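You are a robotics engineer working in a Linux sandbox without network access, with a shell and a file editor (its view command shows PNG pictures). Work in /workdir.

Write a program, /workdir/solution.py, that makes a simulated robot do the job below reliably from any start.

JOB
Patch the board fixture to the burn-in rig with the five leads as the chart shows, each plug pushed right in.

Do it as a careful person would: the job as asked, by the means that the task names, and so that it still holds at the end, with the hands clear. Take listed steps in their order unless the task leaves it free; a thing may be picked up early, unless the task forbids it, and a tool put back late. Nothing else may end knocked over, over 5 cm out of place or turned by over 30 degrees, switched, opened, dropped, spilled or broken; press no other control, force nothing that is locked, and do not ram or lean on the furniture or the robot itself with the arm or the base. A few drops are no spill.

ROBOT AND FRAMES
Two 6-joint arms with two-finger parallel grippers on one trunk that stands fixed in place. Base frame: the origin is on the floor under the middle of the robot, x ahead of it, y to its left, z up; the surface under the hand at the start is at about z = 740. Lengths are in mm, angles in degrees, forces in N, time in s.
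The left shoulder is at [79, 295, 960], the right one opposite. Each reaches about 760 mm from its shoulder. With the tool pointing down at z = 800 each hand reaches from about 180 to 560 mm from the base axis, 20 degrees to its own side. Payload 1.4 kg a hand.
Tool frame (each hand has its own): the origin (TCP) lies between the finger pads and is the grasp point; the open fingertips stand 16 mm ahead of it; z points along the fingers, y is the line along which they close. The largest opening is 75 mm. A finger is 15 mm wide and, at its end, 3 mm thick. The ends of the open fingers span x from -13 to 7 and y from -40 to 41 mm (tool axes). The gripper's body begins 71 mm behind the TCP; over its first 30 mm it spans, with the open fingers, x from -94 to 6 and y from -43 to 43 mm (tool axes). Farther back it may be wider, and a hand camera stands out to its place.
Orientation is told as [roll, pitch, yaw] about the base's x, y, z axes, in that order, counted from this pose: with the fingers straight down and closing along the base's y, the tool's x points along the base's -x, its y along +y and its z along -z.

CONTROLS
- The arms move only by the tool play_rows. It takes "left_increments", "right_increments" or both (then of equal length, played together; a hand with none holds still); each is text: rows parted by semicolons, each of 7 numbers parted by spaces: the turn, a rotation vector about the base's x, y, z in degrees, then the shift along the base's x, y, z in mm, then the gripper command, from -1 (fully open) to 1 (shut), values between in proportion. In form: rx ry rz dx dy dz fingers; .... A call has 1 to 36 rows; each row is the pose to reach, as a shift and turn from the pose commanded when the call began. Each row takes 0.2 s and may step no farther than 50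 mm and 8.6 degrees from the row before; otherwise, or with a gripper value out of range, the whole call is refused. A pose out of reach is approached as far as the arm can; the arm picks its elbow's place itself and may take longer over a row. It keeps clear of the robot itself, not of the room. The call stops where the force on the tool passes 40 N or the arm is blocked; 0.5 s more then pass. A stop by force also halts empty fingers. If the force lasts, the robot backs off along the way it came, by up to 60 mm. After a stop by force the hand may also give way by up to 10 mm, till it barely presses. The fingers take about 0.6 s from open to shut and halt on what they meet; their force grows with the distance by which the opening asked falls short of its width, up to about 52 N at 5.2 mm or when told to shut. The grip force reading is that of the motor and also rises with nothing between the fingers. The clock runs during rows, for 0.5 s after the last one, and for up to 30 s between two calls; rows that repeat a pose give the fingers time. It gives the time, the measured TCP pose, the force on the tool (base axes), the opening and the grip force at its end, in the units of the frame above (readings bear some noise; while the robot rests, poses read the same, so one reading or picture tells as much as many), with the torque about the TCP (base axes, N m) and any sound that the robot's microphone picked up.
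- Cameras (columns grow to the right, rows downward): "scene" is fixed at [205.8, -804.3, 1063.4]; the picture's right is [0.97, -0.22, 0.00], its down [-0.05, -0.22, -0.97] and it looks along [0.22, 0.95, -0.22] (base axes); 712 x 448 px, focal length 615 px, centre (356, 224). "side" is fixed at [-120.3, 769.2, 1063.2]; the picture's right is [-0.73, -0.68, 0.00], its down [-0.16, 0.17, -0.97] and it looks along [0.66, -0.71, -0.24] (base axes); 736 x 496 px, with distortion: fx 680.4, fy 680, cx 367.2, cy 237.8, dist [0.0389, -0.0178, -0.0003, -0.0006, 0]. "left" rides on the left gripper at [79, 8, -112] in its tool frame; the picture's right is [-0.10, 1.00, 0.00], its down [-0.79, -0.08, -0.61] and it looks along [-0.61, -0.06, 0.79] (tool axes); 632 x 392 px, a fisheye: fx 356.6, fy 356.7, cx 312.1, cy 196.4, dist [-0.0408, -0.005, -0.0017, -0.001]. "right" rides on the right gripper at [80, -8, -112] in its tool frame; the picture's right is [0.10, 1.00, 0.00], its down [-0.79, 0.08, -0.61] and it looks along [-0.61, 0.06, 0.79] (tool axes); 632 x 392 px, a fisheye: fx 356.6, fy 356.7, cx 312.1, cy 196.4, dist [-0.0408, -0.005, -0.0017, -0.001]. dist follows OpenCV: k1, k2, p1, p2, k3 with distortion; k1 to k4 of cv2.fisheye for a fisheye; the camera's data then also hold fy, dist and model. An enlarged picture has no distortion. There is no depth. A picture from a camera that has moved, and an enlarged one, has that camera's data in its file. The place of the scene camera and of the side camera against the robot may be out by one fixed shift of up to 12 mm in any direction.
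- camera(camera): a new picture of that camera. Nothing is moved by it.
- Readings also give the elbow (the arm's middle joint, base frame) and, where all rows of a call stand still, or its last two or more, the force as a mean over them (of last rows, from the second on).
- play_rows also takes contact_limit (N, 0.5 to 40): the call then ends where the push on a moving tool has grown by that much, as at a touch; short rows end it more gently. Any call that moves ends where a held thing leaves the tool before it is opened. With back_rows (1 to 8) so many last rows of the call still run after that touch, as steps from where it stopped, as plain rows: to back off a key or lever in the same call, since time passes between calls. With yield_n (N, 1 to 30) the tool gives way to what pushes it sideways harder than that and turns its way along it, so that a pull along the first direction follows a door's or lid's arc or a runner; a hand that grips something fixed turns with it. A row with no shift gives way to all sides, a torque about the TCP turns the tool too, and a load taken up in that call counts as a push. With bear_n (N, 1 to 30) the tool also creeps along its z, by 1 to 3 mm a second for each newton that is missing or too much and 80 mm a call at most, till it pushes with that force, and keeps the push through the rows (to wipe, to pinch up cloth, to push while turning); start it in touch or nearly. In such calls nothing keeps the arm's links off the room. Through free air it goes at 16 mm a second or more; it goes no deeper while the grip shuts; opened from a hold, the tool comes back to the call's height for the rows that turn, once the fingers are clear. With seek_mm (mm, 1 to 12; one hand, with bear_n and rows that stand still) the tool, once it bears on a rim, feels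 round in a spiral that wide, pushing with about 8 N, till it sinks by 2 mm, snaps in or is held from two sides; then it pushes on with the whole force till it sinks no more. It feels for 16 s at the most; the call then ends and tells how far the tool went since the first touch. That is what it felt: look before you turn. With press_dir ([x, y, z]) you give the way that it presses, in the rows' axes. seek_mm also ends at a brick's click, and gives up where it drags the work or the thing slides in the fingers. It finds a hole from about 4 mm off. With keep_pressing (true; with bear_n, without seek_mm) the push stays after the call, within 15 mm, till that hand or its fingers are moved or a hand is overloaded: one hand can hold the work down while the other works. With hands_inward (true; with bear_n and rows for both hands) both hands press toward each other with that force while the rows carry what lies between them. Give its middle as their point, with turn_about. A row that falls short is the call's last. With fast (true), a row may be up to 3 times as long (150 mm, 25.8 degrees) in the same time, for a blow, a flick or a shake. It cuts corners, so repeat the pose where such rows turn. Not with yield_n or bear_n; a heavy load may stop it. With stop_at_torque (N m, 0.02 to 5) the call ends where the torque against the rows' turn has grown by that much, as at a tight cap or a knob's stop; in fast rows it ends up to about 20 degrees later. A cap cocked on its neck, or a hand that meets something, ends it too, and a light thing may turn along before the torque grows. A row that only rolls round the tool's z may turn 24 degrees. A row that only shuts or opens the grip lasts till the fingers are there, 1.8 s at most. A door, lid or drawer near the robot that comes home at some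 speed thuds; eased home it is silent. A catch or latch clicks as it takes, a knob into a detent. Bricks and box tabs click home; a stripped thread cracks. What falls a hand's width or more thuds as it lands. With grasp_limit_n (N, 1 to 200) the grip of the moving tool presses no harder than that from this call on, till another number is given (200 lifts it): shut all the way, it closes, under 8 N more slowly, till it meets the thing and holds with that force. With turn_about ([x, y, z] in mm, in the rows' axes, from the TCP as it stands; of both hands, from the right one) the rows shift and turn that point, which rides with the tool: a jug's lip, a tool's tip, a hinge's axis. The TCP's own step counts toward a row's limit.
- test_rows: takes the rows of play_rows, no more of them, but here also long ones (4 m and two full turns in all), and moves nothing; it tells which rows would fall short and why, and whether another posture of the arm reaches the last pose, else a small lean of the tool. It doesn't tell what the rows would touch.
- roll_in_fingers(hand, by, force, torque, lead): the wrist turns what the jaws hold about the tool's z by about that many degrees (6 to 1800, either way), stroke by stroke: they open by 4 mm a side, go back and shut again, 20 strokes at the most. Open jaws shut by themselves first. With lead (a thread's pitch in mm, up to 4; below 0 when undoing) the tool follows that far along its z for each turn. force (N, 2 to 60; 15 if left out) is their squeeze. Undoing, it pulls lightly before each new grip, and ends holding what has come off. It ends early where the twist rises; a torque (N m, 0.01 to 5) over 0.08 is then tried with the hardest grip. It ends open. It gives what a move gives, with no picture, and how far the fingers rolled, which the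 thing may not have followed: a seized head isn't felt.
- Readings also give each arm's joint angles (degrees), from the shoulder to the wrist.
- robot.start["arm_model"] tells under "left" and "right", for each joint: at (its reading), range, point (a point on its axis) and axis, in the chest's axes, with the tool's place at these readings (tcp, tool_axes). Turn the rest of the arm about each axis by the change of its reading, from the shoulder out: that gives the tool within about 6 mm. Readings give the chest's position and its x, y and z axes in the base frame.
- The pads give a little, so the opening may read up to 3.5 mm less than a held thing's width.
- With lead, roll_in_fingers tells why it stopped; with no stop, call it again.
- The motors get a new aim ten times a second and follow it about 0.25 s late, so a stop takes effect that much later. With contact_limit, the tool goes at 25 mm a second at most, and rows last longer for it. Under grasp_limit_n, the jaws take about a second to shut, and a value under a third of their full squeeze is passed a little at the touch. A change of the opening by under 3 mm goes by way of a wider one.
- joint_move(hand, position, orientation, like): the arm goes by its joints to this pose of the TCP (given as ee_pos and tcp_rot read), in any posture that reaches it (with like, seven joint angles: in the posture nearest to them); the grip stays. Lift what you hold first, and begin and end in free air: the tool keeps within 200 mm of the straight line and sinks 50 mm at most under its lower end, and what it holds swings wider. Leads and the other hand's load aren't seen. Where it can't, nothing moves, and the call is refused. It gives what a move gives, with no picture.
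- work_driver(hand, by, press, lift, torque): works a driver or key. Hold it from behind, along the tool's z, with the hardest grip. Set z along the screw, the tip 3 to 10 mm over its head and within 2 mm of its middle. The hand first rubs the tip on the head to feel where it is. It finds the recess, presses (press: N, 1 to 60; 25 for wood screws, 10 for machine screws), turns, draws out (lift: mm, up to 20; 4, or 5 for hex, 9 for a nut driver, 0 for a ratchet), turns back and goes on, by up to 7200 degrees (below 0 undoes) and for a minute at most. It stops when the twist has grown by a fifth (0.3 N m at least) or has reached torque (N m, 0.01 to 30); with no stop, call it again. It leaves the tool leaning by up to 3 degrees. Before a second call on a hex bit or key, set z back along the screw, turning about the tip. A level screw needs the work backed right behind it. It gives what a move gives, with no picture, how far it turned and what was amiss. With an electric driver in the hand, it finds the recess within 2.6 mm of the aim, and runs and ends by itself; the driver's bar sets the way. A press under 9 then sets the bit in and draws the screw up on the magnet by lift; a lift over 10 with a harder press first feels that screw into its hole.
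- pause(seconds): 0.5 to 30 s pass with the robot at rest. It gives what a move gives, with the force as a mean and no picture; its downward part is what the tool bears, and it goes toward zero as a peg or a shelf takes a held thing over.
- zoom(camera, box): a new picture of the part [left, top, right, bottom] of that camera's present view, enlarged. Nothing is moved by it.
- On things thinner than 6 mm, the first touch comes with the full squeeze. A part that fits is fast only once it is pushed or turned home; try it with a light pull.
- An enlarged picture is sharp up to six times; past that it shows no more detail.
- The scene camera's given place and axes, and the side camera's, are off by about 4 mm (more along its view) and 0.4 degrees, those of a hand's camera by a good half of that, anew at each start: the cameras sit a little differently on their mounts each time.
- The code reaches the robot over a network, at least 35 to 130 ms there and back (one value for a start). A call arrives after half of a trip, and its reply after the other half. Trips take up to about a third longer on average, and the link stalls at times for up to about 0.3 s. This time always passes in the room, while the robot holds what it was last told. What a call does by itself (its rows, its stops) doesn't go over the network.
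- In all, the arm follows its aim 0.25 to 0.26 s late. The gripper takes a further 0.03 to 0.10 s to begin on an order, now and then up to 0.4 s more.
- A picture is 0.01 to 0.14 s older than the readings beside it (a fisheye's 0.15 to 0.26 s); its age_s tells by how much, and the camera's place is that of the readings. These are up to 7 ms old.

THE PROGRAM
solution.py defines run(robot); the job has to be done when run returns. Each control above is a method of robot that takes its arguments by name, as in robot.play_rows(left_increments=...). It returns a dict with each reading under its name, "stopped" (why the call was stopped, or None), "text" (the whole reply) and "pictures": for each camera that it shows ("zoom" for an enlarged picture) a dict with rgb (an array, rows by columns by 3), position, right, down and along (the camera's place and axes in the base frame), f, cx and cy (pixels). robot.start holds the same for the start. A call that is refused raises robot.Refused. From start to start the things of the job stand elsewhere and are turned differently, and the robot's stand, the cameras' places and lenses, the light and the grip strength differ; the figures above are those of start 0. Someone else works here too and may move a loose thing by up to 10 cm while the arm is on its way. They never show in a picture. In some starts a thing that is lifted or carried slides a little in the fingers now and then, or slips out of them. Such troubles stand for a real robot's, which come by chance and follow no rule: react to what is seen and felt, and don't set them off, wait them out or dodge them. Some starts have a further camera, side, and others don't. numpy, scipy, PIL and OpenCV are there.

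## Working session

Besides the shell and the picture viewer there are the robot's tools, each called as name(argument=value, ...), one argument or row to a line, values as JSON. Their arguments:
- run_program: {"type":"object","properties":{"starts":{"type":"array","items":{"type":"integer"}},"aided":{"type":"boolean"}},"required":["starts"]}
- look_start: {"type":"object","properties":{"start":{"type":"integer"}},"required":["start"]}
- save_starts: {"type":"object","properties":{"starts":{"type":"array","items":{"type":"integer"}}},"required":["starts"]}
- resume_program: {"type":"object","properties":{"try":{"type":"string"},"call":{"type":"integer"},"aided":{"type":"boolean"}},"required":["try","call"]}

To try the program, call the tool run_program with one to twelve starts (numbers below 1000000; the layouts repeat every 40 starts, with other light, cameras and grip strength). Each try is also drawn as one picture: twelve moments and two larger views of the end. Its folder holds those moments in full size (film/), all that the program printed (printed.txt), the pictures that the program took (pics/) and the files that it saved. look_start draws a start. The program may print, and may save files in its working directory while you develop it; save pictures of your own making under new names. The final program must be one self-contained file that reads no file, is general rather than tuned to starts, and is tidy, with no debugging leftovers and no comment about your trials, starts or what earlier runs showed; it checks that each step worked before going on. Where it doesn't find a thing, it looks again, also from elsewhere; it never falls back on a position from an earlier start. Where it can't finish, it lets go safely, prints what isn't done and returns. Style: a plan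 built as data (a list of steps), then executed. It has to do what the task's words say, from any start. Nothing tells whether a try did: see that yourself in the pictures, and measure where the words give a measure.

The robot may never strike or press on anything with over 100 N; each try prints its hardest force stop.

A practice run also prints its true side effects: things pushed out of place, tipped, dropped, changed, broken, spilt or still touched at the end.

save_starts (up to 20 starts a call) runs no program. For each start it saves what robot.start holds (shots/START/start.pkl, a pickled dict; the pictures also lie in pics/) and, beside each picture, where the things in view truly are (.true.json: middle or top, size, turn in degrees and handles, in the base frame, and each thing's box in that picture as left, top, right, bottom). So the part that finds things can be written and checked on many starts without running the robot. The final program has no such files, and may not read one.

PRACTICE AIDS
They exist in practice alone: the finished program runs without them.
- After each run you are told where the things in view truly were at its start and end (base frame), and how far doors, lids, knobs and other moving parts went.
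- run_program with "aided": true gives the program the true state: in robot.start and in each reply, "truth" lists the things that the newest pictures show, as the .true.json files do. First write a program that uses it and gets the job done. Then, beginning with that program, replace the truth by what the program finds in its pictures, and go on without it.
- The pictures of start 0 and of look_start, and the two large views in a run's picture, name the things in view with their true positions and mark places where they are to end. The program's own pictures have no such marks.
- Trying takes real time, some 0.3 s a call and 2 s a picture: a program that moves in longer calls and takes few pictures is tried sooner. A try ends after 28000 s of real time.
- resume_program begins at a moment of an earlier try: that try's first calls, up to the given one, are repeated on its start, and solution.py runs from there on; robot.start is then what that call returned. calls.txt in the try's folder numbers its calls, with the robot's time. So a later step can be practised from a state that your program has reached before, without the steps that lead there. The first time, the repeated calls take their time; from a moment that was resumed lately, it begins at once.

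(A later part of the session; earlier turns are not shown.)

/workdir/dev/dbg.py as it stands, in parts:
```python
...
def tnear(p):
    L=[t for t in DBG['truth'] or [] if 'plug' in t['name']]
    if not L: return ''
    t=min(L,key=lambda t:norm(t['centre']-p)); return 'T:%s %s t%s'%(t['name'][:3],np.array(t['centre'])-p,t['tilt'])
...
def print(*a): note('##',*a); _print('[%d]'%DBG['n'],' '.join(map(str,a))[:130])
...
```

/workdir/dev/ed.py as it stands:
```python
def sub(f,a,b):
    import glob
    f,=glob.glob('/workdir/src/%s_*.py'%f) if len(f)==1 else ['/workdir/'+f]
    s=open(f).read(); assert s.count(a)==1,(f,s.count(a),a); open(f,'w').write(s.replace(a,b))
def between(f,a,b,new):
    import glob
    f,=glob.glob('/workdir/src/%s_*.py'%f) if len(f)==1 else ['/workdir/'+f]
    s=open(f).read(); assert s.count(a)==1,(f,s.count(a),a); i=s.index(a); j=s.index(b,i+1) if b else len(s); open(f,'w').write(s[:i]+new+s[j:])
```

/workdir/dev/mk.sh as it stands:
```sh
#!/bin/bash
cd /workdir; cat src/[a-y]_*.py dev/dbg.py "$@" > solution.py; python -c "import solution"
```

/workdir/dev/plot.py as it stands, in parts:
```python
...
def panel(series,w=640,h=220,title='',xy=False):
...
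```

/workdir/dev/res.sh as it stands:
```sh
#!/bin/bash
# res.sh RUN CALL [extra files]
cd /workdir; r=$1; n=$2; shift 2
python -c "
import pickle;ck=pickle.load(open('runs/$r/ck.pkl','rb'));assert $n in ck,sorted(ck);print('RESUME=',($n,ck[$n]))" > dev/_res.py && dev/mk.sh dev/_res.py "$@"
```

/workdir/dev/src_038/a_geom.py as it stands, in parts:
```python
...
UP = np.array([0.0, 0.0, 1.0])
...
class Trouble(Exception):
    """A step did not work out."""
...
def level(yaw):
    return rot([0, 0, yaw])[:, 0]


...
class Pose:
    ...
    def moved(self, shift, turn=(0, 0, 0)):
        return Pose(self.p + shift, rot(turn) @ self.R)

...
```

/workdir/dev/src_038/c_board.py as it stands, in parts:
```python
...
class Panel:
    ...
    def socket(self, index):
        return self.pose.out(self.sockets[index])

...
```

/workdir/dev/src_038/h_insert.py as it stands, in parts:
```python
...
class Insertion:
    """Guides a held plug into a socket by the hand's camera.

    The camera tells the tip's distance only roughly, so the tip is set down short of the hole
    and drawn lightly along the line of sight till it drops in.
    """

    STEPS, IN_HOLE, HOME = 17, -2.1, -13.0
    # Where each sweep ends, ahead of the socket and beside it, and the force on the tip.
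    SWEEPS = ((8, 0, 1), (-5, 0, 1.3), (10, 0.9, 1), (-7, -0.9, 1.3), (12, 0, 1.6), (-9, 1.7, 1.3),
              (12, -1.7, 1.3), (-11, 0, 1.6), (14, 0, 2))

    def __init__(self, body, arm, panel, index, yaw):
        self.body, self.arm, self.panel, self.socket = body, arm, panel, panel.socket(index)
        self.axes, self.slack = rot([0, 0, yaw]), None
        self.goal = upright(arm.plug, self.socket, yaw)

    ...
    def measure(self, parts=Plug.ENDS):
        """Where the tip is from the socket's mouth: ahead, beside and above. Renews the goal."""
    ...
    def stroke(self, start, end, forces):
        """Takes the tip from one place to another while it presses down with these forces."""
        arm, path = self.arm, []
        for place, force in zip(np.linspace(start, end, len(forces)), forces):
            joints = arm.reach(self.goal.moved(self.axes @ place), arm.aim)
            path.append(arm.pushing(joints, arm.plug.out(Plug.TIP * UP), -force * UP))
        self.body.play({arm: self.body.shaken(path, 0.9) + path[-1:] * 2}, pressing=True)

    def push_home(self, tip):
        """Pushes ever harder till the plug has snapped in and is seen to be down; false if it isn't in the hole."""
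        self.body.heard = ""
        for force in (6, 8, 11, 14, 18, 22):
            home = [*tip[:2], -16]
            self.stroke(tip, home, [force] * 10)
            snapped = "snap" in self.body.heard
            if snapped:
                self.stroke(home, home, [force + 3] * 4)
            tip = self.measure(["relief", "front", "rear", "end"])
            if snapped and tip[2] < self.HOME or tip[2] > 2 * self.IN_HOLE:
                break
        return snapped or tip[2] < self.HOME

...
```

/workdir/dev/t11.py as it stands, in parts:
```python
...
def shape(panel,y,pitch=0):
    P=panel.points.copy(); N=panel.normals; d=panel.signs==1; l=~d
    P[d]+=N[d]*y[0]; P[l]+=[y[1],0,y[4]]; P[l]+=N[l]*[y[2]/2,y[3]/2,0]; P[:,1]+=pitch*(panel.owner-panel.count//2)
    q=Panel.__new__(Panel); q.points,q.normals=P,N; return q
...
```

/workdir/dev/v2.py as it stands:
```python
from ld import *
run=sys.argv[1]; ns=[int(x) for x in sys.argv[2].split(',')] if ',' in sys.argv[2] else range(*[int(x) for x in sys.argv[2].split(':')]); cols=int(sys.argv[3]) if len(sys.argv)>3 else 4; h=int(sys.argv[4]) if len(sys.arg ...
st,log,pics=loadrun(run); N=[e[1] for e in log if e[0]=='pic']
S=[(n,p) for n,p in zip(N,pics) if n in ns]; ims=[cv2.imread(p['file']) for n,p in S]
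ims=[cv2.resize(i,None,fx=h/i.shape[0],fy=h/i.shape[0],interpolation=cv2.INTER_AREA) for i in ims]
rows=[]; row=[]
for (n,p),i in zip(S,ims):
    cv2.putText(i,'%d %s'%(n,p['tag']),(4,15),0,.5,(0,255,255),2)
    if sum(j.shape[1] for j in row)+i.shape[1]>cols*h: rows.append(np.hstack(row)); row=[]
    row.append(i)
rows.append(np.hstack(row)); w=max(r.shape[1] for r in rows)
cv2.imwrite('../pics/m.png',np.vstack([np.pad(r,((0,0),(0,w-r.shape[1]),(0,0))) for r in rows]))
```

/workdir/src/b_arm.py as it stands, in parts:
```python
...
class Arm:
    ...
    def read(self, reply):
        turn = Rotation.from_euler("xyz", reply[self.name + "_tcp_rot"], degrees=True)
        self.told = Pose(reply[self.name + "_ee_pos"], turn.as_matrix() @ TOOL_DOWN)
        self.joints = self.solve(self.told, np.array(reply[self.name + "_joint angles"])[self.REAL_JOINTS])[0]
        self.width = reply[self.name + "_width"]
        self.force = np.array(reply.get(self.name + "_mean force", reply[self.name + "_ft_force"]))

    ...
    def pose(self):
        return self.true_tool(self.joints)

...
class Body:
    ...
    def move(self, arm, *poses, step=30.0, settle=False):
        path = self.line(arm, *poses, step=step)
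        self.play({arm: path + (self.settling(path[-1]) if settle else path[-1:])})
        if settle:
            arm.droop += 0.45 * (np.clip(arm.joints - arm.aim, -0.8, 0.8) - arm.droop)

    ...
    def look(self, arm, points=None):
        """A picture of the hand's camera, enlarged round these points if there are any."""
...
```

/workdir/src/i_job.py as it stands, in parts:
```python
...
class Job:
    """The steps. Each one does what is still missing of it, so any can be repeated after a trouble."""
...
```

```bash
cd /workdir; awk '$1>=195 && $1<=360' runs/039_start8/notes.txt | cut -c1-190 | grep -v "  lying"
```

```text
 202  held left 10.9 [-0.6 -0.3 14.6] a54 s-1 r0 from [-0.4  2.  15.2] a55 s0 r-0 sh0.76 sc0.75
 204 SHARE blue
 204 HANG
 210  standing 40 [348.1  68.  883.4] [ 0.1  3.3 -3.2] tilt [1.4 1.8] sh0.92 sc0.70 T:blu [ -0.1 -13.    2.6] t3
 213  standing 40 [352.3  67.8 885.3] [ 4.2  3.1 -1.3] tilt [0.9 2.3] sh0.94 sc0.61 T:blu [ -4.3 -12.8   0.7] t3
 213  take yaw 55 tilt 3 az 65
 215  standing 16 [349.5  65.2 886. ] [0.4 1.1 0.7] tilt [1.4 3.4] sh0.95 sc0.74 T:blu [ -1.5 -10.2  -0. ] t3
 217  standing 6 [350.   64.5 886.1] [ 0.5 -0.7  0. ] tilt [1.6 3.5] sh0.97 sc0.82 T:blu [-2.  -9.5 -0.1] t3
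 219  standing 4 [348.6  64.3 885.4] [-1.4 -0.2 -0.6] tilt [0.6 2. ] sh0.90 sc0.81 T:blu [-0.6 -9.3  0.6] t3
 221  held right 10.9 [ 0.7  0.1 15.6] a55 s-0 r0 from [ 1.3  1.3 14.8] a55 s0 r0 sh0.91 sc0.76
 221 CONNECT_RIG blue
 223  standing 16 [ 365.8   97.2 1007.8] [  2.3  10.7 -10.6] tilt [-3.5 -0.4] sh0.78 sc0.79 T:blu [ -5.8 -23.2  11.2] t3
 223  side left [-0.6 -0.3 14.6] a54 s-1 r0 seen [55.6] sh0.78 sc0.79 pin [-1.2  1.2] T:blu [ -3.4 -12.5   0.7] t3
 224  standing 16 [ 371.8  -80.  1016.6] [4.5 0.4 1.7] tilt [-0.1 -1.4] sh0.93 sc0.88 T:blu [-11.8  -8.   -0.6] t2
 224  side right [ 0.7  0.1 15.6] a55 s-0 r0 seen [54.9] sh0.93 sc0.88 pin [-0.8 -1.3] T:blu [-7.2 -7.6  1.1] t2
 227   tip [-1.3 -5.1 15.7] tr0.68 ps0.73 [-0.7  0.1 14.7] a54 s0 r0 F [ 1.1 -0.2  0.2] T:blu [ -8.9 -16.7  30.1] t2
 229   tip [-1.6 -3.7  1.5] tr0.65 ps0.75 [-0.7  0.1 14.6] a54 s0 r0 F [-1.6 -0.9  1.1] T:blu [ -7.9 -14.7  16.1] t2
 231   tip [ 4.4 -2.9 -0.6] tr0.66 ps0.80 [-0.7  0.1 14.6] a54 s0 r0 F [-3.1 -1.1  2.7] T:blu [ -2.9 -18.7  14.1] t3
 233   tip [ 2.8 -0.4 -2.2] tr0.67 ps0.91 [-0.9  0.1 14.8] a54 s0 r0 F [ 3.8 -0.5 -1.7] T:blu [ -3.9 -14.7  12.1] t1
 235   tip [  2.6  -3.3 -12.3] tr0.31 ps0.83 [-0.6  0.1 14.6] a54 s0 r0 F [-1.9 -0.7  6.3] T:blu [ -2.9 -14.7   5.1] t2
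 237   tip [  2.4  -0.4 -11.2] tr0.60 ps0.80 [-0.7  0.2 14.6] a54 s0 r0 F [-2.8 -0.3  9.9] T:blu [ -2.9 -14.7   3.1] t2
 239   tip [  2.2  -0.2 -11.4] tr0.58 ps0.77 [-1.   0.  14.9] a54 s-0 r0 F [-4.  -1.3 13.2] T:blu [ -3.9 -14.7   3.1] t1
 240   STOP stopped in row 22 (left hand): the arm was blocked; the commanded pose is now the measured one []
 241   tip [  6.4  -1.  -12.1] tr0.59 ps0.73 [-1.4 -0.  15.4] a54 s-0 r0 F [-2.6 -0.4  5.4] T:blu [ -2.9 -15.7   2.1] t2
 242   STOP stopped in row 25 (left hand): the arm was blocked; the commanded pose is now the measured one []
 243   tip [  3.   -0.1 -11.6] tr0.70 ps0.80 [-1.6  0.  15.5] a54 s-0 r0 F [-3.9  1.   4.4] T:blu [ -2.9 -15.7   2.1] t3
 244   STOP stopped in row 29 (left hand): the arm was blocked; the commanded pose is now the measured one []
 245   tip [  2.4   0.  -11.8] tr0.69 ps0.80 [-1.1  0.  15.2] a54 s0 r-1 F [-0.9  0.4  4. ] T:blu [ -2.9 -14.7   2.1] t2
 246 ## Plug the blue lead into the rig: the plug did not go in
 246 RECOVER
 249 FETCH blue
 249 SHARE blue
 249 CONNECT_RIG blue
 251  standing 16 [ 377.    81.3 1032.6] [-0.2 -0.5 -2.1] tilt [ 1.5 -1.5] sh0.95 sc0.87 T:blu [-4.  -9.3  2.4] t1
 251  side left [-1.1  0.  15.2] a54 s0 r-1 seen [54.8] sh0.95 sc0.87 pin [ 2.  -1.5] T:blu [-4.2 -9.8  0.3] t1
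 252  standing 16 [ 368.5  -82.6 1021.4] [1.9 1.1 0.7] tilt [-0.6 -0.2] sh0.88 sc0.81 T:blu [-8.5 -8.4  0.6] t1
 252  side right [ 0.7  0.1 15.6] a55 s-0 r0 seen [55.5] sh0.88 sc0.81 pin [-0.4 -0.2] T:blu [-6.6 -7.3  1.3] t1
 255   tip [ 2.6 -2.3 20.9] tr0.79 ps0.87 [-0.8  0.1 14.7] a54 s-0 r-1 F [-1.  -0.4  0.1] T:blu [ -4.9 -16.7  35.1] t1
 257   tip [-1.6 -1.5  2. ] tr0.69 ps0.82 [-0.7  0.1 14.7] a54 s0 r-1 F [-0.6 -0.5  1.3] T:blu [ -6.9 -12.7  17.1] t2
 259   tip [ 2.8 -0.4 -3.1] tr0.65 ps0.85 [-0.8  0.1 14.8] a54 s0 r-2 F [-2.2 -0.9  1.9] T:blu [ -2.9 -15.7  11.1] t2
 261   tip [ 1.5  0.1 -8.8] tr0.65 ps0.83 [-0.7  0.1 14.6] a54 s0 r-2 F [0.6 0.3 7.4] T:blu [ -3.9 -14.7   5.1] t1
 263   tip [  1.4   0.  -10. ] tr0.70 ps0.73 [-0.6  0.1 14.5] a54 s-0 r-2 F [-2.5 -1.4  9.6] T:blu [ -2.9 -14.7   4.1] t2
 265   tip [  1.2   0.2 -11.1] tr0.67 ps0.80 [-0.5  0.2 14.4] a54 s0 r-2 F [-1.1  0.1 11.7] T:blu [ -2.9 -14.7   3.1] t2
 266   STOP stopped in row 22 (left hand): the arm was blocked; the commanded pose is now the measured one []
 267   tip [  1.9   0.2 -11.5] tr0.72 ps0.80 [-0.5  0.2 14.5] a54 s0 r-2 F [-3.2  0.2  4.4] T:blu [ -2.9 -14.7   3.1] t2
 268   STOP stopped in row 25 (left hand): the arm was blocked; the commanded pose is now the measured one []
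 269   tip [  1.3   0.3 -11.7] tr0.70 ps0.80 [-0.5  0.2 14.5] a54 s0 r-2 F [-1.7  0.3  4.5] T:blu [ -2.9 -14.7   2.1] t2
 270   STOP stopped in row 29 (left hand): the arm was blocked; the commanded pose is now the measured one []
 271   tip [  1.8   0.3 -11.7] tr0.66 ps0.73 [-1.1  0.1 14.9] a54 s0 r-2 F [-1.4  1.   4.8] T:blu [ -2.9 -14.7   2.1] t3
 272 ## Plug the blue lead into the rig: the plug did not go in
 272 RECOVER
 275 FETCH blue
 275 SHARE blue
 275 HANG
 283  standing 40 [358.2 -62.2 890.8] [ 2.   0.9 -1.7] tilt [  8.1 -20.9] sh0.85 sc0.62 T:blu [ -6.2 -12.8   2.2] t18
 286  standing 40 [364.8 -76.  892.4] [  8.6 -12.9  -0.1] tilt [-22.8  27.7] sh0.71 sc0.60 T:blu [-12.8   1.    0.6] t18
 286  take yaw -55 tilt 17 az -57
 288  standing 16 [359.1 -66.2 895.5] [0.9 0.7 3.2] tilt [  9.5 -15.8] sh0.96 sc0.83 T:blu [-7.1 -8.8 -2.5] t18
 290  standing 6 [358.3 -66.3 895. ] [-0.8 -0.1 -0.5] tilt [  9.5 -16.2] sh0.96 sc0.86 T:blu [-6.3 -8.7 -2. ] t18
 292  standing 4 [357.4 -66.3 894.9] [-0.9 -0.  -0.1] tilt [  9.5 -16.1] sh0.92 sc0.85 T:blu [-5.4 -8.7 -1.9] t18
 294  held left 11.1 [ 1.6  0.1 12.3] a55 s0 r-1 from [ 1.3 -0.5 12.7] a55 s-0 r-0 sh0.84 sc0.83
 294 CONNECT_RIG blue
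 296  standing 16 [ 367.7   80.5 1030.3] [ 1.7 -1.7 10.9] tilt [2.8 1.8] sh1.00 sc0.85 T:blu [ -6.7  -9.5 -12.3] t0
 296  side left [ 1.6  0.1 12.3] a55 s0 r-1 seen [53.4] sh1.00 sc0.85 pin [0.2 0.4] T:blu [ -5.  -11.2  -1.4] t0
 297  standing 16 [ 377.   -81.  1028.3] [4.9 3.  1.7] tilt [ 0.1 -1.7] sh0.98 sc0.90 T:blu [-11.  -10.    0.7] t1
 297  side right [ 0.7  0.1 15.6] a55 s-0 r0 seen [55.] sh0.98 sc0.90 pin [-0.4 -1.7] T:blu [-6.  -7.   2.3] t1
 300   tip [ 1.9 -2.2 18.5] tr0.73 ps0.76 [ 1.5  0.1 12.5] a55 s-0 r-1 F [-0.2 -0.6 -0.8] T:blu [ -4.9 -16.7  33.1] t1
 302   tip [-1.8  0.6  2.3] tr0.69 ps0.82 [ 1.8  0.1 12.1] a55 s-0 r-2 F [-0.8  0.2  1.9] T:blu [ -4.9 -11.7  17.1] t0
 304   tip [ 1.7 -0.3 -3.9] tr0.69 ps0.67 [ 1.8  0.1 12. ] a55 s0 r-2 F [-3.3 -0.2  1.4] T:blu [ -3.9 -14.7  11.1] t1
 306   tip [ 0.2 -0.1 -9.6] tr0.60 ps0.73 [ 2.4  0.2 11.7] a55 s0 r-1 F [-2.4  0.1  7. ] T:blu [ -3.9 -14.7   5.1] t1
 308   tip [  0.9  -0.1 -10.7] tr0.63 ps0.80 [ 1.9  0.2 11.7] a55 s0 r-1 F [-0.3 -0.3  7. ] T:blu [ -3.9 -14.7   4.1] t1
 310   tip [  0.3   0.1 -11.7] tr0.65 ps0.70 [ 1.7  0.1 12. ] a55 s0 r-1 F [-2.1 -1.  11.8] T:blu [ -3.9 -14.7   2.1] t1
 311   STOP stopped in row 22 (left hand): the arm was blocked; the commanded pose is now the measured one []
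 312   tip [  1.2   0.2 -12.4] tr0.68 ps0.77 [ 1.7  0.1 12.1] a55 s0 r-1 F [-2.7  0.1  2.6] T:blu [ -3.9 -14.7   2.1] t1
 313   STOP stopped in row 25 (left hand): the arm was blocked; the commanded pose is now the measured one [('heard', 'snap')]
 314   STOP stopped in row 17 (left hand): the arm was blocked; the commanded pose is now the measured one []
 315   tip [  0.5   0.1 -12. ] tr0.69 ps0.70 [ 1.6  0.1 12.2] a55 s0 r-2 F [-2.1 -0.1  2.4] T:blu [ -3.9 -14.7   2.1] t1
 316   STOP stopped in row 29 (left hand): the arm was blocked; the commanded pose is now the measured one []
 317   STOP stopped in row 10 (left hand): the arm was blocked; the commanded pose is now the measured one []
 318   tip [  0.9  -0.  -12.1] tr0.69 ps0.63 [ 1.4  0.1 12.3] a55 s-0 r-2 F [2.4 0.1 3.3] T:blu [ -2.9 -14.7   2.1] t3
 323 CONNECT_FIXTURE blue
 326   tip [ 1.7  2.1 17.4] tr0.67 ps0.93 [ 0.6  0.2 15.8] a55 s0 r0 F [-1.   0.8  0.8] T:whi [-6.3 28.   1.2] t0
 328   tip [-3.1 -2.5 -0.8] tr0.68 ps0.73 [ 2.3  0.  14.4] a55 s0 r-0 F [-0.7 -0.2  2.9] T:blu [ -6.3 -15.   15.2] t0
 330   tip [-0.3 -0.1 -7.6] tr0.82 ps0.60 [ 1.2  0.  14.8] a55 s-0 r-0 F [-5.5 -0.3  3.3] T:blu [ -5.3 -12.    7.2] t2
 331   STOP None [('heard', 'snap')]
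 333   tip [ -0.8  -0.3 -14.3] tr0.64 ps0.97 [ 1.9 -0.  14.4] a55 s-0 r0 F [ 0.3 -0.4  9.9] T:blu [ -6.3 -12.    1.2] t0
 338 FETCH black
 342  grasp left [606.3 294.9 742.1] (105, 8)
 346  grasp left [601.2 299.8 741.5] (105, 8)
 354  held left 10.9 [-0.9  0.3 12.2] a104 s-0 r1 from [-1.8 -3.9 15.6] a104 s0 r-9 sh0.64 sc0.36
 355  tow [600.1 296.6 741.8] -122 -> [460.  200.  741.8] -90
```

```bash
cd /workdir; awk '$1>=470' runs/039_start15/notes.txt | cut -c1-190 | grep -v "  lying"
```

```text
 472  standing 40 [361.4 -62.6 882.1] [ 4.5 -2.3 -2.3] tilt [ 1.1 -0.5] sh0.90 sc0.64 T:whi [-7.4  7.6  3.9] t3
 475  standing 40 [367.9 -64.2 884.4] [11.  -3.9 -0. ] tilt [-0.1 -2.2] sh0.84 sc0.57 T:whi [-13.9   9.2   1.6] t3
 475  take yaw -55 tilt 3 az -76
 477  standing 16 [363.8 -61.8 885.6] [ 1.3 -3.8  1. ] tilt [ 0.7 -4. ] sh0.78 sc0.70 T:whi [-9.8  6.8  0.4] t3
 479  standing 6 [362.9 -59.6 886.4] [-0.8  2.3  0.7] tilt [ 1.4 -4.5] sh0.77 sc0.71 T:whi [-8.9  4.6 -0.4] t3
 481  standing 4 [362.1 -59.8 886.3] [-0.8 -0.3 -0.1] tilt [ 1.5 -4.8] sh0.73 sc0.71 T:whi [-8.1  4.8 -0.3] t3
 483  held left 11.3 [ 2.8  0.2 14.9] a55 s0 r-2 from [ 2.5 -2.  15.6] a55 s-0 r0 sh0.91 sc0.64
 483 CONNECT_RIG white
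 485  standing 16 [ 367.1   22.7 1023.6] [-0.1 -4.3 11.1] tilt [1.  4.4] sh0.98 sc0.80 T:whi [-13.1   5.3 -10.6] t2
 485  side left [ 2.8  0.2 14.9] a55 s0 r-2 seen [55.3] sh0.98 sc0.80 pin [-0.7  0.5] T:whi [-13.2   1.    0.5] t2
 486  standing 16 [ 374.6 -137.4 1021.5] [ 3.4  2.3 -0.2] tilt [ 0.1 -2.6] sh1.00 sc0.83 T:whi [-12.6   4.4   1.5] t2
 486  side right [ 0.7 -0.4 19. ] a56 s-2 r-0 seen [54.9] sh1.00 sc0.83 pin [-0.5 -3.5] T:whi [-9.2  6.7  1.3] t2
 489   tip [ 0.6  2.9 18.2] tr0.75 ps0.84 [ 1.3  0.1 17.6] a56 s-0 r-0 F [0.  0.  0.1] T:whi [-7.8 10.1 31.9] t3
 491   tip [-1.8  0.8 -0.8] tr0.70 ps0.78 [ 1.4  0.2 17.6] a56 s0 r-0 F [-1.9  0.9  2.1] T:whi [-9.8  6.1 13.9] t1
 493   tip [ 2.5  0.6 -3.7] tr0.69 ps0.80 [ 1.6  0.1 17.1] a56 s0 r-1 F [-3.2  2.6  2.2] T:whi [-6.8  9.1 10.9] t1
 495   tip [ 1.4  0.1 -9.5] tr0.66 ps0.90 [ 1.5  0.2 17.4] a56 s0 r-0 F [-2.7  0.9  8. ] T:whi [-6.8  9.1  4.9] t0
 496   STOP None [('heard', 'snap')]
 498   tip [ -0.9  -0.4 -14.2] tr0.55 ps0.90 [ 2.1  0.1 17. ] a56 s-0 r-1 F [-2.4  1.6 11.7] T:whi [-6.8  9.1 -0.1] t0
 503 CONNECT_FIXTURE white
 506   tip [ 1.3 -2.  10.4] tr0.69 ps0.65 [ 3.1  0.2 14.6] a55 s0 r-2 F [ 0.3  0.3 -0.3] T:whi [-7.4  4.9 26. ] t2
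 508   tip [-3.4  0.4  0.8] tr0.69 ps0.71 [ 3.5  0.1 14.3] a55 s0 r-1 F [-0.7  0.6  0.7] T:whi [-11.4   7.9  16. ] t2
 510   tip [ 0.  -0.2 -1.9] tr0.73 ps0.73 [ 3.8  0.2 13.8] a55 s0 r-1 F [-4.7  1.3  1.3] T:whi [-7.4  5.9 13. ] t2
 512   tip [ 0.4 -0.2 -4.9] tr0.68 ps0.62 [ 3.7  0.2 13.9] a55 s0 r-1 F [ 2.  -0.3  0.7] T:whi [-7.4  6.9 10. ] t1
 514   tip [ 0.7 -0.1 -8.6] tr0.75 ps0.83 [ 3.4  0.1 14.3] a55 s-0 r-1 F [-2.8  0.9  7.4] T:whi [-8.4  6.9  6. ] t1
 516   tip [ -0.1   0.3 -10.6] tr0.72 ps0.90 [ 4.   0.3 13.6] a55 s0 r-1 F [-2.5  1.1  9.2] T:whi [-7.4  6.9  4. ] t2
 518   tip [ -0.1   0.3 -11.4] tr0.74 ps0.80 [ 3.5  0.3 14. ] a55 s0 r-1 F [-3.6  0.9 13.2] T:whi [-7.4  6.9  4. ] t2
 519   STOP stopped in row 22 (left hand): the arm was blocked; the commanded pose is now the measured one []
 520   tip [  1.3   0.2 -11.8] tr0.64 ps0.73 [ 2.9  0.2 14.6] a55 s0 r-1 F [-2.9  0.6  4.6] T:whi [-7.4  6.9  3. ] t2
 521   STOP stopped in row 25 (left hand): the arm was blocked; the commanded pose is now the measured one []
 522   tip [  1.4   0.1 -11.9] tr0.69 ps0.67 [ 3.   0.2 14.7] a55 s0 r-1 F [-2.2 -0.6  4.8] T:whi [-7.4  6.9  3. ] t2
 523   STOP stopped in row 29 (left hand): the arm was blocked; the commanded pose is now the measured one []
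 524   tip [  1.2  -0.  -12. ] tr0.73 ps0.80 [ 3.   0.2 14.6] a55 s0 r-1 F [-0.5 -0.3  4.5] T:whi [-7.4  6.9  3. ] t2
 525 ## Plug the white lead into the fixture: the plug did not go in
 525 RECOVER
 528 FETCH white
 528 SHARE white
 528 CONNECT_RIG white
 528 CONNECT_FIXTURE white
 531   tip [ 3.6 -1.5 22.8] tr0.66 ps0.95 [ 2.9  0.2 14.8] a55 s0 r-1 F [ 0.2  0.3 -0.1] T:blu [ -8.4 -33.1   1. ] t0
 533   tip [-0.4  0.2  3. ] tr0.70 ps0.71 [ 3.   0.2 14.6] a55 s0 r-1 F [ 1.  -0.3  0.4] T:whi [-9.4  6.9 18. ] t1
 535   tip [ 0.1 -0.1 -3.4] tr0.72 ps0.75 [ 3.6  0.2 14.1] a55 s-0 r-1 F [-3.2  1.8  1.6] T:whi [-7.4  5.9 12. ] t2
 537   tip [ 0.6 -0.2 -8.9] tr0.73 ps0.80 [ 3.4  0.1 14.2] a55 s-0 r-1 F [-1.4 -0.1  7.9] T:whi [-7.4  6.9  6. ] t1
 539   tip [ 0.7 -0.2 -9.7] tr0.72 ps0.80 [ 3.4  0.  14.3] a55 s-0 r-1 F [-1.5  0.6  9.3] T:whi [-7.4  6.9  5. ] t2
 541   tip [  1.2   0.  -10.9] tr0.72 ps0.77 [ 3.   0.1 14.4] a55 s-0 r-1 F [-2.4  0.9 11.8] T:whi [-7.4  6.9  4. ] t2
 542   STOP stopped in row 22 (left hand): the arm was blocked; the commanded pose is now the measured one []
 543   tip [  1.1   0.  -11.8] tr0.68 ps0.73 [ 3.2  0.1 14.5] a55 s-0 r-1 F [-3.1  1.7  4. ] T:whi [-7.4  6.9  3. ] t2
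 544   STOP stopped in row 25 (left hand): the arm was blocked; the commanded pose is now the measured one []
 545   tip [  1.    0.1 -12.2] tr0.71 ps0.77 [ 3.3  0.1 14.4] a55 s-0 r-1 F [-1.7  0.5  3.9] T:whi [-7.4  6.9  3. ] t2
 546   STOP stopped in row 29 (left hand): the arm was blocked; the commanded pose is now the measured one []
 547   tip [  0.3   0.3 -12.4] tr0.70 ps0.70 [ 3.8  0.2 14. ] a55 s0 r-1 F [-1.5  0.6  4.9] T:whi [-7.4  6.9  3. ] t2
 548 ## Plug the white lead into the fixture: the plug did not go in
 548 RECOVER
 551 FETCH white
 551 UNPLUG white
 553  take yaw 44 tilt 0 az -180
 555  standing 10 [ 557.7 -200.2  805.9] [-4.  -3.1 -2.2] tilt [-0.3 -1.3] sh0.81 sc0.63 T:whi [-2.7 12.2  2.1] t0
 557  standing 6 [ 557.4 -199.4  806. ] [-0.3  0.8  0.1] tilt [ 0.4 -0.8] sh0.76 sc0.71 T:whi [-2.4 11.4  2. ] t0
 559  standing 4 [ 558. -199.  806.] [ 0.6  0.4 -0. ] tilt [ 0.3 -0.6] sh0.93 sc0.75 T:whi [-3. 11.  2.] t0
 561  held right 11.0 [-0.7  0.  15.9] a55 s0 r-0 from [-0.7  0.  15.9] a55 s0 r-0 sh0.36 sc0.39
 562   STOP stopped in row 16 (right hand): the arm was blocked; the commanded pose is now the measured one [('heard', 'pop')]
 563 SHARE white
 563 HANG
 571  standing 40 [345.6 -71.7 840.8] [  2.3 -12.5 -11. ] tilt [15.2 -0.7] sh0.65 sc0.66 T:whi [-5.6 18.7  9.2] t17
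 574  standing 40 [355.7 -64.5 847.6] [12.4 -5.4 -4.2] tilt [ 12.  -12.6] sh0.72 sc0.59 T:whi [-15.7  11.5   2.4] t17
 578  standing 40 [347.2 -71.5 841.9] [ -1.3 -14.6  -5.7] tilt [14.8 -2.2] sh0.75 sc0.62 T:whi [-7.2 18.5  8.1] t17
 584  standing 40 [354.1 -70.4 844.1] [  5.6 -13.6  -3.5] tilt [ 2.3 21.5] sh0.62 sc0.61 T:whi [-14.1  17.4   5.9] t17
 588  standing 40 [346.2 -77.5 841.2] [ -3.6 -16.1  -4.1] tilt [15.  -2.5] sh0.63 sc0.65 T:whi [-6.2 24.5  8.8] t17
 594  standing 40 [355.7 -76.2 842.9] [  5.9 -14.8  -2.4] tilt [7.5 2.1] sh0.58 sc0.64 T:whi [-15.7  23.2   7.1] t17
 594 ## Take the plugs of the white lead in both hands: the plug hangs out of reach
 594 RECOVER
 598 FETCH white
 598 SHARE white
 598 HANG
 603  standing 40 [359.9 -74.3 880.7] [  5.3 -15.5  -8.4] tilt [16.8 -1.1] sh0.72 sc0.67 T:whi [-6.9 18.3  8.3] t18
 606  standing 40 [369.  -66.6 886. ] [14.4 -7.9 -3.2] tilt [ 14.4 -11.8] sh0.78 sc0.57 T:whi [-16.   10.6   3. ] t18
 606  take yaw -55 tilt 19 az -39
 608  standing 16 [362.8 -61.2 890.7] [ 0.7 -1.7  4.5] tilt [ 14.6 -12.2] sh0.95 sc0.69 T:whi [-9.8  5.2 -1.7] t18
 610  standing 6 [361.6 -59.7 890.3] [-1.1  1.6 -0.4] tilt [ 14.4 -12. ] sh0.82 sc0.84 T:whi [-8.6  3.7 -1.3] t18
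 612  standing 4 [361.3 -59.8 890.2] [-0.3 -0.2 -0.1] tilt [ 14.4 -11.8] sh0.78 sc0.81 T:whi [-8.3  3.8 -1.2] t18
 614  held left 11.0 [ 0.6  0.2 16.1] a55 s1 r-0 from [ 1.1 -0.2 14.3] a55 s0 r-0 sh0.91 sc0.78
 614 CONNECT_RIG white
 616  standing 16 [ 369.9   25.7 1014.7] [ 2.  -0.2  0.5] tilt [0.1 0.8] sh0.98 sc0.75 T:whi [-13.9   1.3   2.3] t2
 616  side left [ 0.6  0.2 16.1] a55 s1 r-0 seen [54.6] sh0.98 sc0.75 pin [-0.7  1. ] T:whi [-11.9   1.1   2.7] t2
 617  standing 16 [ 380.7 -143.9 1026.6] [10.5 -1.9 -0. ] tilt [-1.5 -1. ] sh0.95 sc0.81 T:whi [-16.7   8.9   1.4] t3
 617  side right [-0.7  0.  15.9] a55 s0 r-0 seen [55.] sh0.95 sc0.81 pin [-1.3 -2. ] T:whi [-6.2  7.   1.3] t3
 620   tip [ 0.3 -0.8 17.5] tr0.75 ps0.85 [-0.9  0.  16. ] a55 s-0 r-0 F [-1.   0.1 -0.7] T:whi [-4.8  9.1 31.9] t1
 622   tip [-1.3 -0.9 -0.6] tr0.74 ps0.78 [-1.5  0.1 16.5] a55 s-0 r-0 F [-1.1 -0.   1.8] T:whi [-7.8  6.1 13.9] t1
 624   tip [ 3.3  0.5 -2.9] tr0.68 ps0.82 [-1.7  0.1 17. ] a55 s-0 r-0 F [-1.7  0.4  1.3] T:whi [-6.8  9.1 11.9] t1
 626   tip [ 1.8  0.3 -8.8] tr0.56 ps0.90 [-1.8  0.1 17.1] a55 s-0 r-0 F [ 0.2 -0.1  6.2] T:whi [-6.8  9.1  5.9] t1
 628   tip [ 1.   0.  -9.9] tr0.60 ps0.90 [-1.8  0.1 17.1] a55 s0 r-0 F [-0.6 -0.2  8.6] T:whi [-6.8  9.1  3.9] t1
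 629   STOP None [('heard', 'snap')]
 631   tip [ -1.2  -0.2 -14.3] tr0.58 ps0.90 [-1.   0.1 16.7] a55 s0 r-0 F [-0.4  0.1 14.6] T:whi [-6.8  9.1 -0.1] t1
 636 CONNECT_FIXTURE white
 639   tip [ 2.2 -0.8 15.1] tr0.69 ps0.76 [ 1.   0.1 15.5] a55 s0 r-0 F [0.6 0.4 0.7] T:whi [-6.4  5.9 30. ] t1
 641   tip [-4.3  2.1 -0.6] tr0.68 ps0.67 [ 2.2  0.3 14.3] a55 s0 r-0 F [-0.9  1.   1.8] T:whi [-9.4  9.9 15. ] t1
 643   tip [-1.2 -0.  -4. ] tr0.68 ps0.60 [ 2.2  0.2 14.2] a55 s0 r-0 F [-3.5  2.1  2.5] T:whi [-7.4  5.9 11. ] t2
 645   tip [-1.3  0.3 -9.5] tr0.76 ps0.87 [ 2.2  0.3 14.2] a55 s0 r-0 F [-2.6  0.3  7.7] T:whi [-8.4  6.9  6. ] t1
 647   tip [ -1.5   0.4 -11.6] tr0.76 ps0.70 [ 2.5  0.3 13.9] a55 s0 r0 F [-3.4  1.  11.9] T:whi [-7.4  6.9  4. ] t1
 649   tip [ -1.4   0.4 -12.1] tr0.76 ps0.90 [ 2.3  0.4 14. ] a55 s0 r-0 F [-2.6  0.2 13.7] T:whi [-8.4  6.9  3. ] t1
 650   STOP stopped in row 22 (left hand): the arm was blocked; the commanded pose is now the measured one []
 651   tip [ -1.6   0.3 -12.4] tr0.64 ps0.70 [ 2.6  0.3 13.7] a55 s0 r-0 F [-3.9  1.2  4.3] T:whi [-8.4  6.9  3. ] t1
 652   STOP stopped in row 25 (left hand): the arm was blocked; the commanded pose is now the measured one []
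 653   tip [ -1.5   0.3 -12.5] tr0.71 ps0.73 [ 2.5  0.3 13.9] a55 s0 r0 F [-2.1  0.8  4.4] T:whi [-7.4  6.9  3. ] t2
 654   STOP stopped in row 29 (left hand): the arm was blocked; the commanded pose is now the measured one [('heard', 'snap')]
 655   STOP stopped in row 10 (left hand): the arm was blocked; the commanded pose is now the measured one []
 656   tip [ -1.    0.5 -12.6] tr0.64 ps0.83 [ 2.3  0.4 13.8] a55 s0 r0 F [-2.6  0.3  4.3] T:whi [-7.4  5.9  3. ] t2
 661 ## All leads are patched as the chart shows.
 661 ## VERDICT 10 seen; ['whi f1 [ 453. -120.  787.] t2']
```

```bash
cd /workdir/dev; python v2.py 039_start8 227,245,271,318 4 400; cp ../pics/m.png ../pics/m1.png; python v2.py 039_start15 506,524,547,656 4 400; python -c "
import cv2,numpy as np
a,b=cv2.imread('../pics/m1.png'),cv2.imread('../pics/m.png'); w=max(a.shape[1],b.shape[1])
cv2.imwrite('../pics/m.png',np.vstack([np.pad(r,((0,0),(0,w-r.shape[1]),(0,0))) for r in (a,b)]))"
```

```text
(no output)
```

View /workdir/pics/m.png

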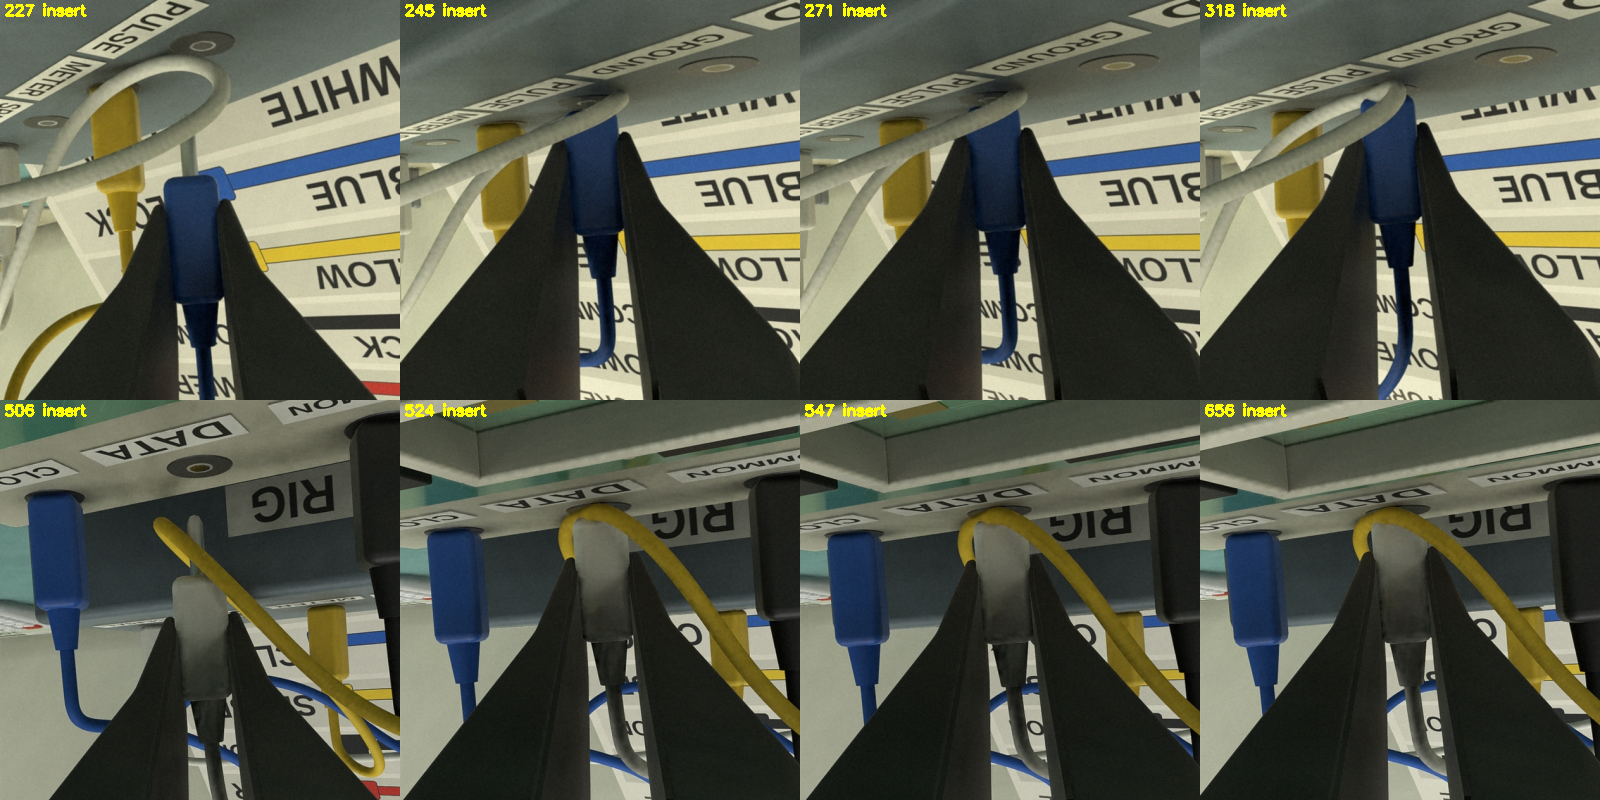

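```bash
cd /workdir; cat > dev/ins_stats.py <<'E'
import sys,glob,re,numpy as np
R=[]
for f in sorted(sum((glob.glob('/workdir/runs/%s*/notes.txt'%a) for a in sys.argv[1:]),[])):
    L=open(f).read().split('\n'); seq=[]; kind=''
    for l in L+['9999 FETCH']:
        if re.match(r' *\d+ (CONNECT|FETCH|##)',l):
            if seq: R.append((f.split('/')[3],kind,n0,seq))
            seq=[]; kind=l[5:16]; n0=l[:4]
        m=re.match(r' *\d+ +tip \[(.*?)\] tr(\S+) ps(\S+).*F \[(.*?)\]',l)
        if m: seq.append((float(m[1].split()[2]),float(m[2]),float(m[3]),float(m[4].split()[2])))
        if 'snap' in l: seq.append('S')
        if 'blocked' in l and seq: seq.append('B')
fin=[]
for r,k,n,seq in R:
    z=[s for s in seq if isinstance(s,tuple)]; 
    if not z: continue
    deep=[('%.1f'%s[0] if isinstance(s,tuple) else s) for s in seq if not isinstance(s,tuple) or s[0]<-2.1]
    fin.append((z[-1][0],'S' in seq))
    if z[-1][0]>-13.7 or 'B' in seq or 'S' not in seq or z[-1][0]<-15.2: print(r,k,n,len(z),' '.join(deep),'tr%.2f ps%.2f'%z[-1][1:3])
z=np.array([f[0] for f in fin if f[1]]); print(len(fin),len(z),np.percentile(z,[0,5,25,50,75,95,100]))
E
python dev/ins_stats.py 036 039
```

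```text
036_start0 CONNECT_FIX  115 5 -4.8 -10.8 S -15.3 tr0.53 ps0.77
036_start0 CONNECT_FIX  518 5 -3.3 -9.4 S -16.2 tr0.47 ps0.80
036_start10 CONNECT_RIG   75 8 -3.1 -9.2 -11.0 S B B -12.6 B B -12.2 B B -14.2 tr0.64 ps0.97
036_start10 CONNECT_RIG  166 6 -3.3 -8.5 -9.8 S B -14.2 tr0.69 ps0.77
036_start10 CONNECT_RIG  276 5 -3.2 -9.3 S -16.3 tr0.46 ps0.87
036_start10 CONNECT_FIX  293 6 -3.6 -9.3 -12.3 S B -14.7 tr0.62 ps0.73
036_start10 CONNECT_RIG  383 5 -3.4 -9.7 S -16.6 tr0.47 ps0.77
036_start14 CONNECT_RIG   94 6 -3.7 -9.2 B -10.0 S B B -14.0 tr0.67 ps0.90
036_start14 CONNECT_RIG  164 5 -3.4 -9.6 S B -14.3 tr0.66 ps0.87
036_start14 CONNECT_FIX  181 5 -3.8 -10.0 S -16.6 tr0.36 ps0.80
036_start26 CONNECT_RIG   99 9 -2.9 -9.5 -10.1 S B -10.2 B B -10.7 B B -11.2 B B -11.6 tr0.41 ps0.87
036_start26 CONNECT_FIX  221 6 -3.3 -10.1 -12.3 S B -15.0 tr0.70 ps0.77
036_start26 CONNECT_RIG  346 5 -2.8 -11.9 S -13.5 tr0.53 ps0.87
036_start3 CONNECT_RIG  117 7 -3.4 -9.1 -11.3 S B B -11.3 B B -14.0 tr0.67 ps0.87
036_start3 CONNECT_RIG  193 10 -2.8 -7.7 -7.9 -8.2 B -4.9 B -5.7 B -5.9 tr0.41 ps0.90
036_start3 CONNECT_RIG  218 11 -2.9 -7.6 -7.4 -7.7 B -4.0 tr0.43 ps0.90
036_start3 CONNECT_FIX  281 11 -4.3 -8.9 -9.8 S B -12.0 B B -14.6 tr0.73 ps0.87
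036_start3 CONNECT_RIG  386 10 -2.3 -7.4 -7.7 -8.4 B -8.9 B -9.4 B -10.0 tr0.69 ps0.93
036_start3 CONNECT_RIG  411 11 -3.1 tr0.70 ps0.76
036_start3 CONNECT_RIG  456 11 -2.2 -5.7 -8.4 B -9.4 S B B -14.3 tr0.76 ps0.73
036_start3 CONNECT_RIG  603 6 -3.8 -8.2 -9.3 S -13.5 tr0.55 ps0.60
036_start6 CONNECT_RIG   78 6 -3.7 -8.7 -11.2 S B -14.2 tr0.67 ps1.00
036_start6 CONNECT_RIG  169 6 -3.3 -9.2 -9.9 S B -13.7 tr0.66 ps0.93
036_start6 CONNECT_FIX  188 11 -8.6 tr0.14 ps0.62
036_start6 CONNECT_FIX  216 5 -2.7 -10.9 -12.6 -3.8 tr0.64 ps0.67
036_start6 CONNECT_RIG  262 7 -3.9 -8.7 -10.3 S B -13.9 tr0.69 ps0.83
036_start6 CONNECT_FIX  283 5 -4.2 -10.0 S -16.8 tr0.26 ps0.77
036_start6 CONNECT_RIG  419 5 -3.0 -11.8 S -18.8 tr0.48 ps0.87
039_start15 CONNECT_RIG   90 6 -2.8 -8.9 -11.9 S B B -13.8 tr0.64 ps0.87
039_start15 CONNECT_FIX  184 5 -4.4 -9.6 S -16.2 tr0.43 ps0.93
039_start15 CONNECT_FIX  256 6 -3.2 -9.4 -11.2 S B B -14.2 tr0.68 ps0.97
039_start15 CONNECT_RIG  378 5 -2.9 -11.3 S -18.4 tr0.44 ps0.87
039_start15 CONNECT_FIX  503 10 -4.9 -8.6 -10.6 -11.4 B -11.8 B -11.9 B -12.0 tr0.73 ps0.80
039_start15 CONNECT_FIX  528 9 -3.4 -8.9 -9.7 -10.9 B -11.8 B -12.2 B -12.4 tr0.70 ps0.70
039_start15 CONNECT_FIX  636 9 -4.0 -9.5 -11.6 -12.1 B -12.4 B -12.5 S B B -12.6 tr0.64 ps0.83
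039_start40 CONNECT_RIG  264 5 -3.7 -9.6 S -16.6 tr0.43 ps0.83
039_start40 CONNECT_FIX  284 5 -4.2 -11.8 S -17.3 tr0.31 ps0.93
039_start40 CONNECT_FIX  360 4 -6.4 S -16.2 tr0.49 ps0.83
039_start40 CONNECT_FIX  454 5 -3.7 -10.0 S -15.3 tr0.33 ps0.77
039_start40 CONNECT_FIX  601 6 -2.3 -8.8 -11.2 S B -14.3 tr0.66 ps0.93
039_start50 CONNECT_RIG   73 5 -3.5 -9.3 S B -14.3 tr0.69 ps0.90
039_start50 CONNECT_RIG  264 6 -4.1 -9.1 -10.6 S B -14.3 tr0.70 ps0.83
039_start50 CONNECT_RIG  336 6 -3.2 -9.2 -12.3 S B -13.9 tr0.68 ps0.87
039_start54 CONNECT_RIG   99 5 -3.0 -9.7 S B -14.3 tr0.71 ps0.87
039_start54 CONNECT_RIG  171 7 -2.4 -8.8 -10.1 S B B -14.3 tr0.69 ps0.87
039_start54 CONNECT_FIX  195 5 -4.0 -10.0 S -16.7 tr0.48 ps0.97
039_start66 CONNECT_FIX  255 5 -3.9 -9.3 S -17.7 tr0.36 ps0.73
039_start66 CONNECT_FIX  402 6 -4.5 -10.1 -10.3 S B -14.1 tr0.65 ps0.90
039_start8 CONNECT_RIG   77 7 -4.8 -13.2 -15.7 S B B -13.8 tr0.69 ps0.97
039_start8 CONNECT_RIG  150 5 -3.4 -10.1 S -17.3 tr0.23 ps0.73
039_start8 CONNECT_RIG  221 10 -2.2 -12.3 -11.2 -11.4 B -12.1 B -11.6 B -11.8 tr0.69 ps0.80
039_start8 CONNECT_RIG  249 9 -3.1 -8.8 -10.0 -11.1 B -11.5 B -11.7 B -11.7 tr0.66 ps0.73
039_start8 CONNECT_RIG  294 9 -3.9 -9.6 -10.7 -11.7 B -12.4 S B B -12.0 B B -12.1 tr0.69 ps0.63
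039_start8 CONNECT_FIX  518 5 -4.2 -9.7 S -16.1 tr0.44 ps0.87
132 122 [-18.8   -16.695 -14.5   -14.3   -14.2   -13.705 -11.6  ]
```

```bash
cd /workdir/dev; python - <<'E'
from ed import *
between('h','''    def push_home(''',None,'''    def find_hole(self):
        """Sets the tip down and sweeps till it drops in. Gives where it then is."""
        self.measure()
        place = np.array([-1.0, 0, -2])
        self.stroke(place + 13 * UP, place, np.clip(np.linspace(-2, 1, self.STEPS), 0, 1))
        tip = self.measure()
        for ahead, beside, force in self.SWEEPS:
            if tip[2] < self.IN_HOLE:
                break
            start, place = place, np.array([ahead, np.clip(place[1] + 0.7 * (beside - tip[1]), -5, 5), -2])
            self.stroke(start, place, [force + (tip[2] > 1)] * self.STEPS)
            tip = self.measure()
        return tip

    def push_home(self, tip):
        """Pushes ever harder till the plug is seen to be down or a cable seems to lie under it. Gives the tip's place."""
        self.body.heard = ""
        for force in (6, 8, 11, 14, 18, 22):
            home = [*tip[:2], -16]
            self.stroke(tip, home, [force] * 10)
            snapped = "snap" in self.body.heard
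            if snapped:
                self.stroke(home, home, [force + 3] * 4)
                self.stroke(home, home, [2] * 4)
            tip = self.measure(["relief", "front", "rear", "end"])
            if tip[2] > 2 * self.IN_HOLE or snapped and tip[2] < self.HOME or force > 11 and tip[2] < self.PINCHING:
                break
        return tip

    def stir(self, across, along):
        """Circles round the socket with the pin, to push away a cable that lies close to it."""
        self.measure()
        turns = np.linspace(0, 1.5, 25)
        loop = np.minimum(2 * turns, 1)[:, None] * [level(360 * turn) for turn in turns] * [across, along, 0]
        self.body.move(self.arm, *(self.goal.moved(self.panel.pose.R @ point + 4 * UP) for point in loop), step=6)
        self.body.move(self.arm, self.goal.moved(12 * UP), step=6, settle=True)

    def run(self):
        self.body.move(self.arm, self.goal.moved(45 * UP), self.goal.moved(16 * UP), settle=True)
        for circling in self.STIRS + (None,):
            tip = self.find_hole()
            if tip[2] < self.IN_HOLE:
                tip = self.push_home(tip)
            if tip[2] < self.HOME:
                return
            pull = 14 if tip[2] < self.PINCHING and "snap" in self.body.heard else 0
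            self.stroke(tip * [1, 1, 0], tip * [1, 1, 0] + 16 * UP, np.linspace(0, -pull, 8))
            if tip[2] > self.PINCHING or not circling:
                break
            self.stir(*circling)
        self.arm.misses += 1
        raise Trouble("the plug did not go in")


''')
sub('h','''    STEPS, IN_HOLE, HOME = 17, -2.1, -13.0
''','''    STEPS, IN_HOLE, PINCHING, HOME = 17, -2.1, -10.8, -13.3
    STIRS = ((20, 14), (-28, 17), (32, 20))     # half widths across the row and along it
''')
E
cat halt_ins.py halt_rig.py; ./res.sh 039_start8 221 dev/halt_rig.py
```

```text
def _h(j,l,e): raise Halt
Job.seat=_h
def _h(j,l):
    if 'rig' not in l.seated: raise Halt
Job.connect_rig=_h
_w=Body.call
def _c(s,control,**kw):
    r=_w(s,control,**kw)
    if all(a.plug for a in s.arms): note('   both',*[(a.pose@a.plug).p for a in s.arms],'d%.0f'%norm(np.subtract(*[(a.pose@a.plug).p for a in s.arms])),*[a.force for a in s.arms])
    return r
Body.call=_c
```

```bash
cd /workdir/dev; cat > halt_after.py <<'E'
_seat=Job.seat
def _h(j,l,e):
    try: _seat(j,l,e)
    except Trouble as t: print(t)
    j.body.look(j.hands[e]); print(tnear(j.panels[e].socket(l.sockets[e])+12*UP)); raise Halt
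Job.seat=_h
E
./res.sh 039_start8 221 dev/halt_after.py
```

```text
(no output)
```

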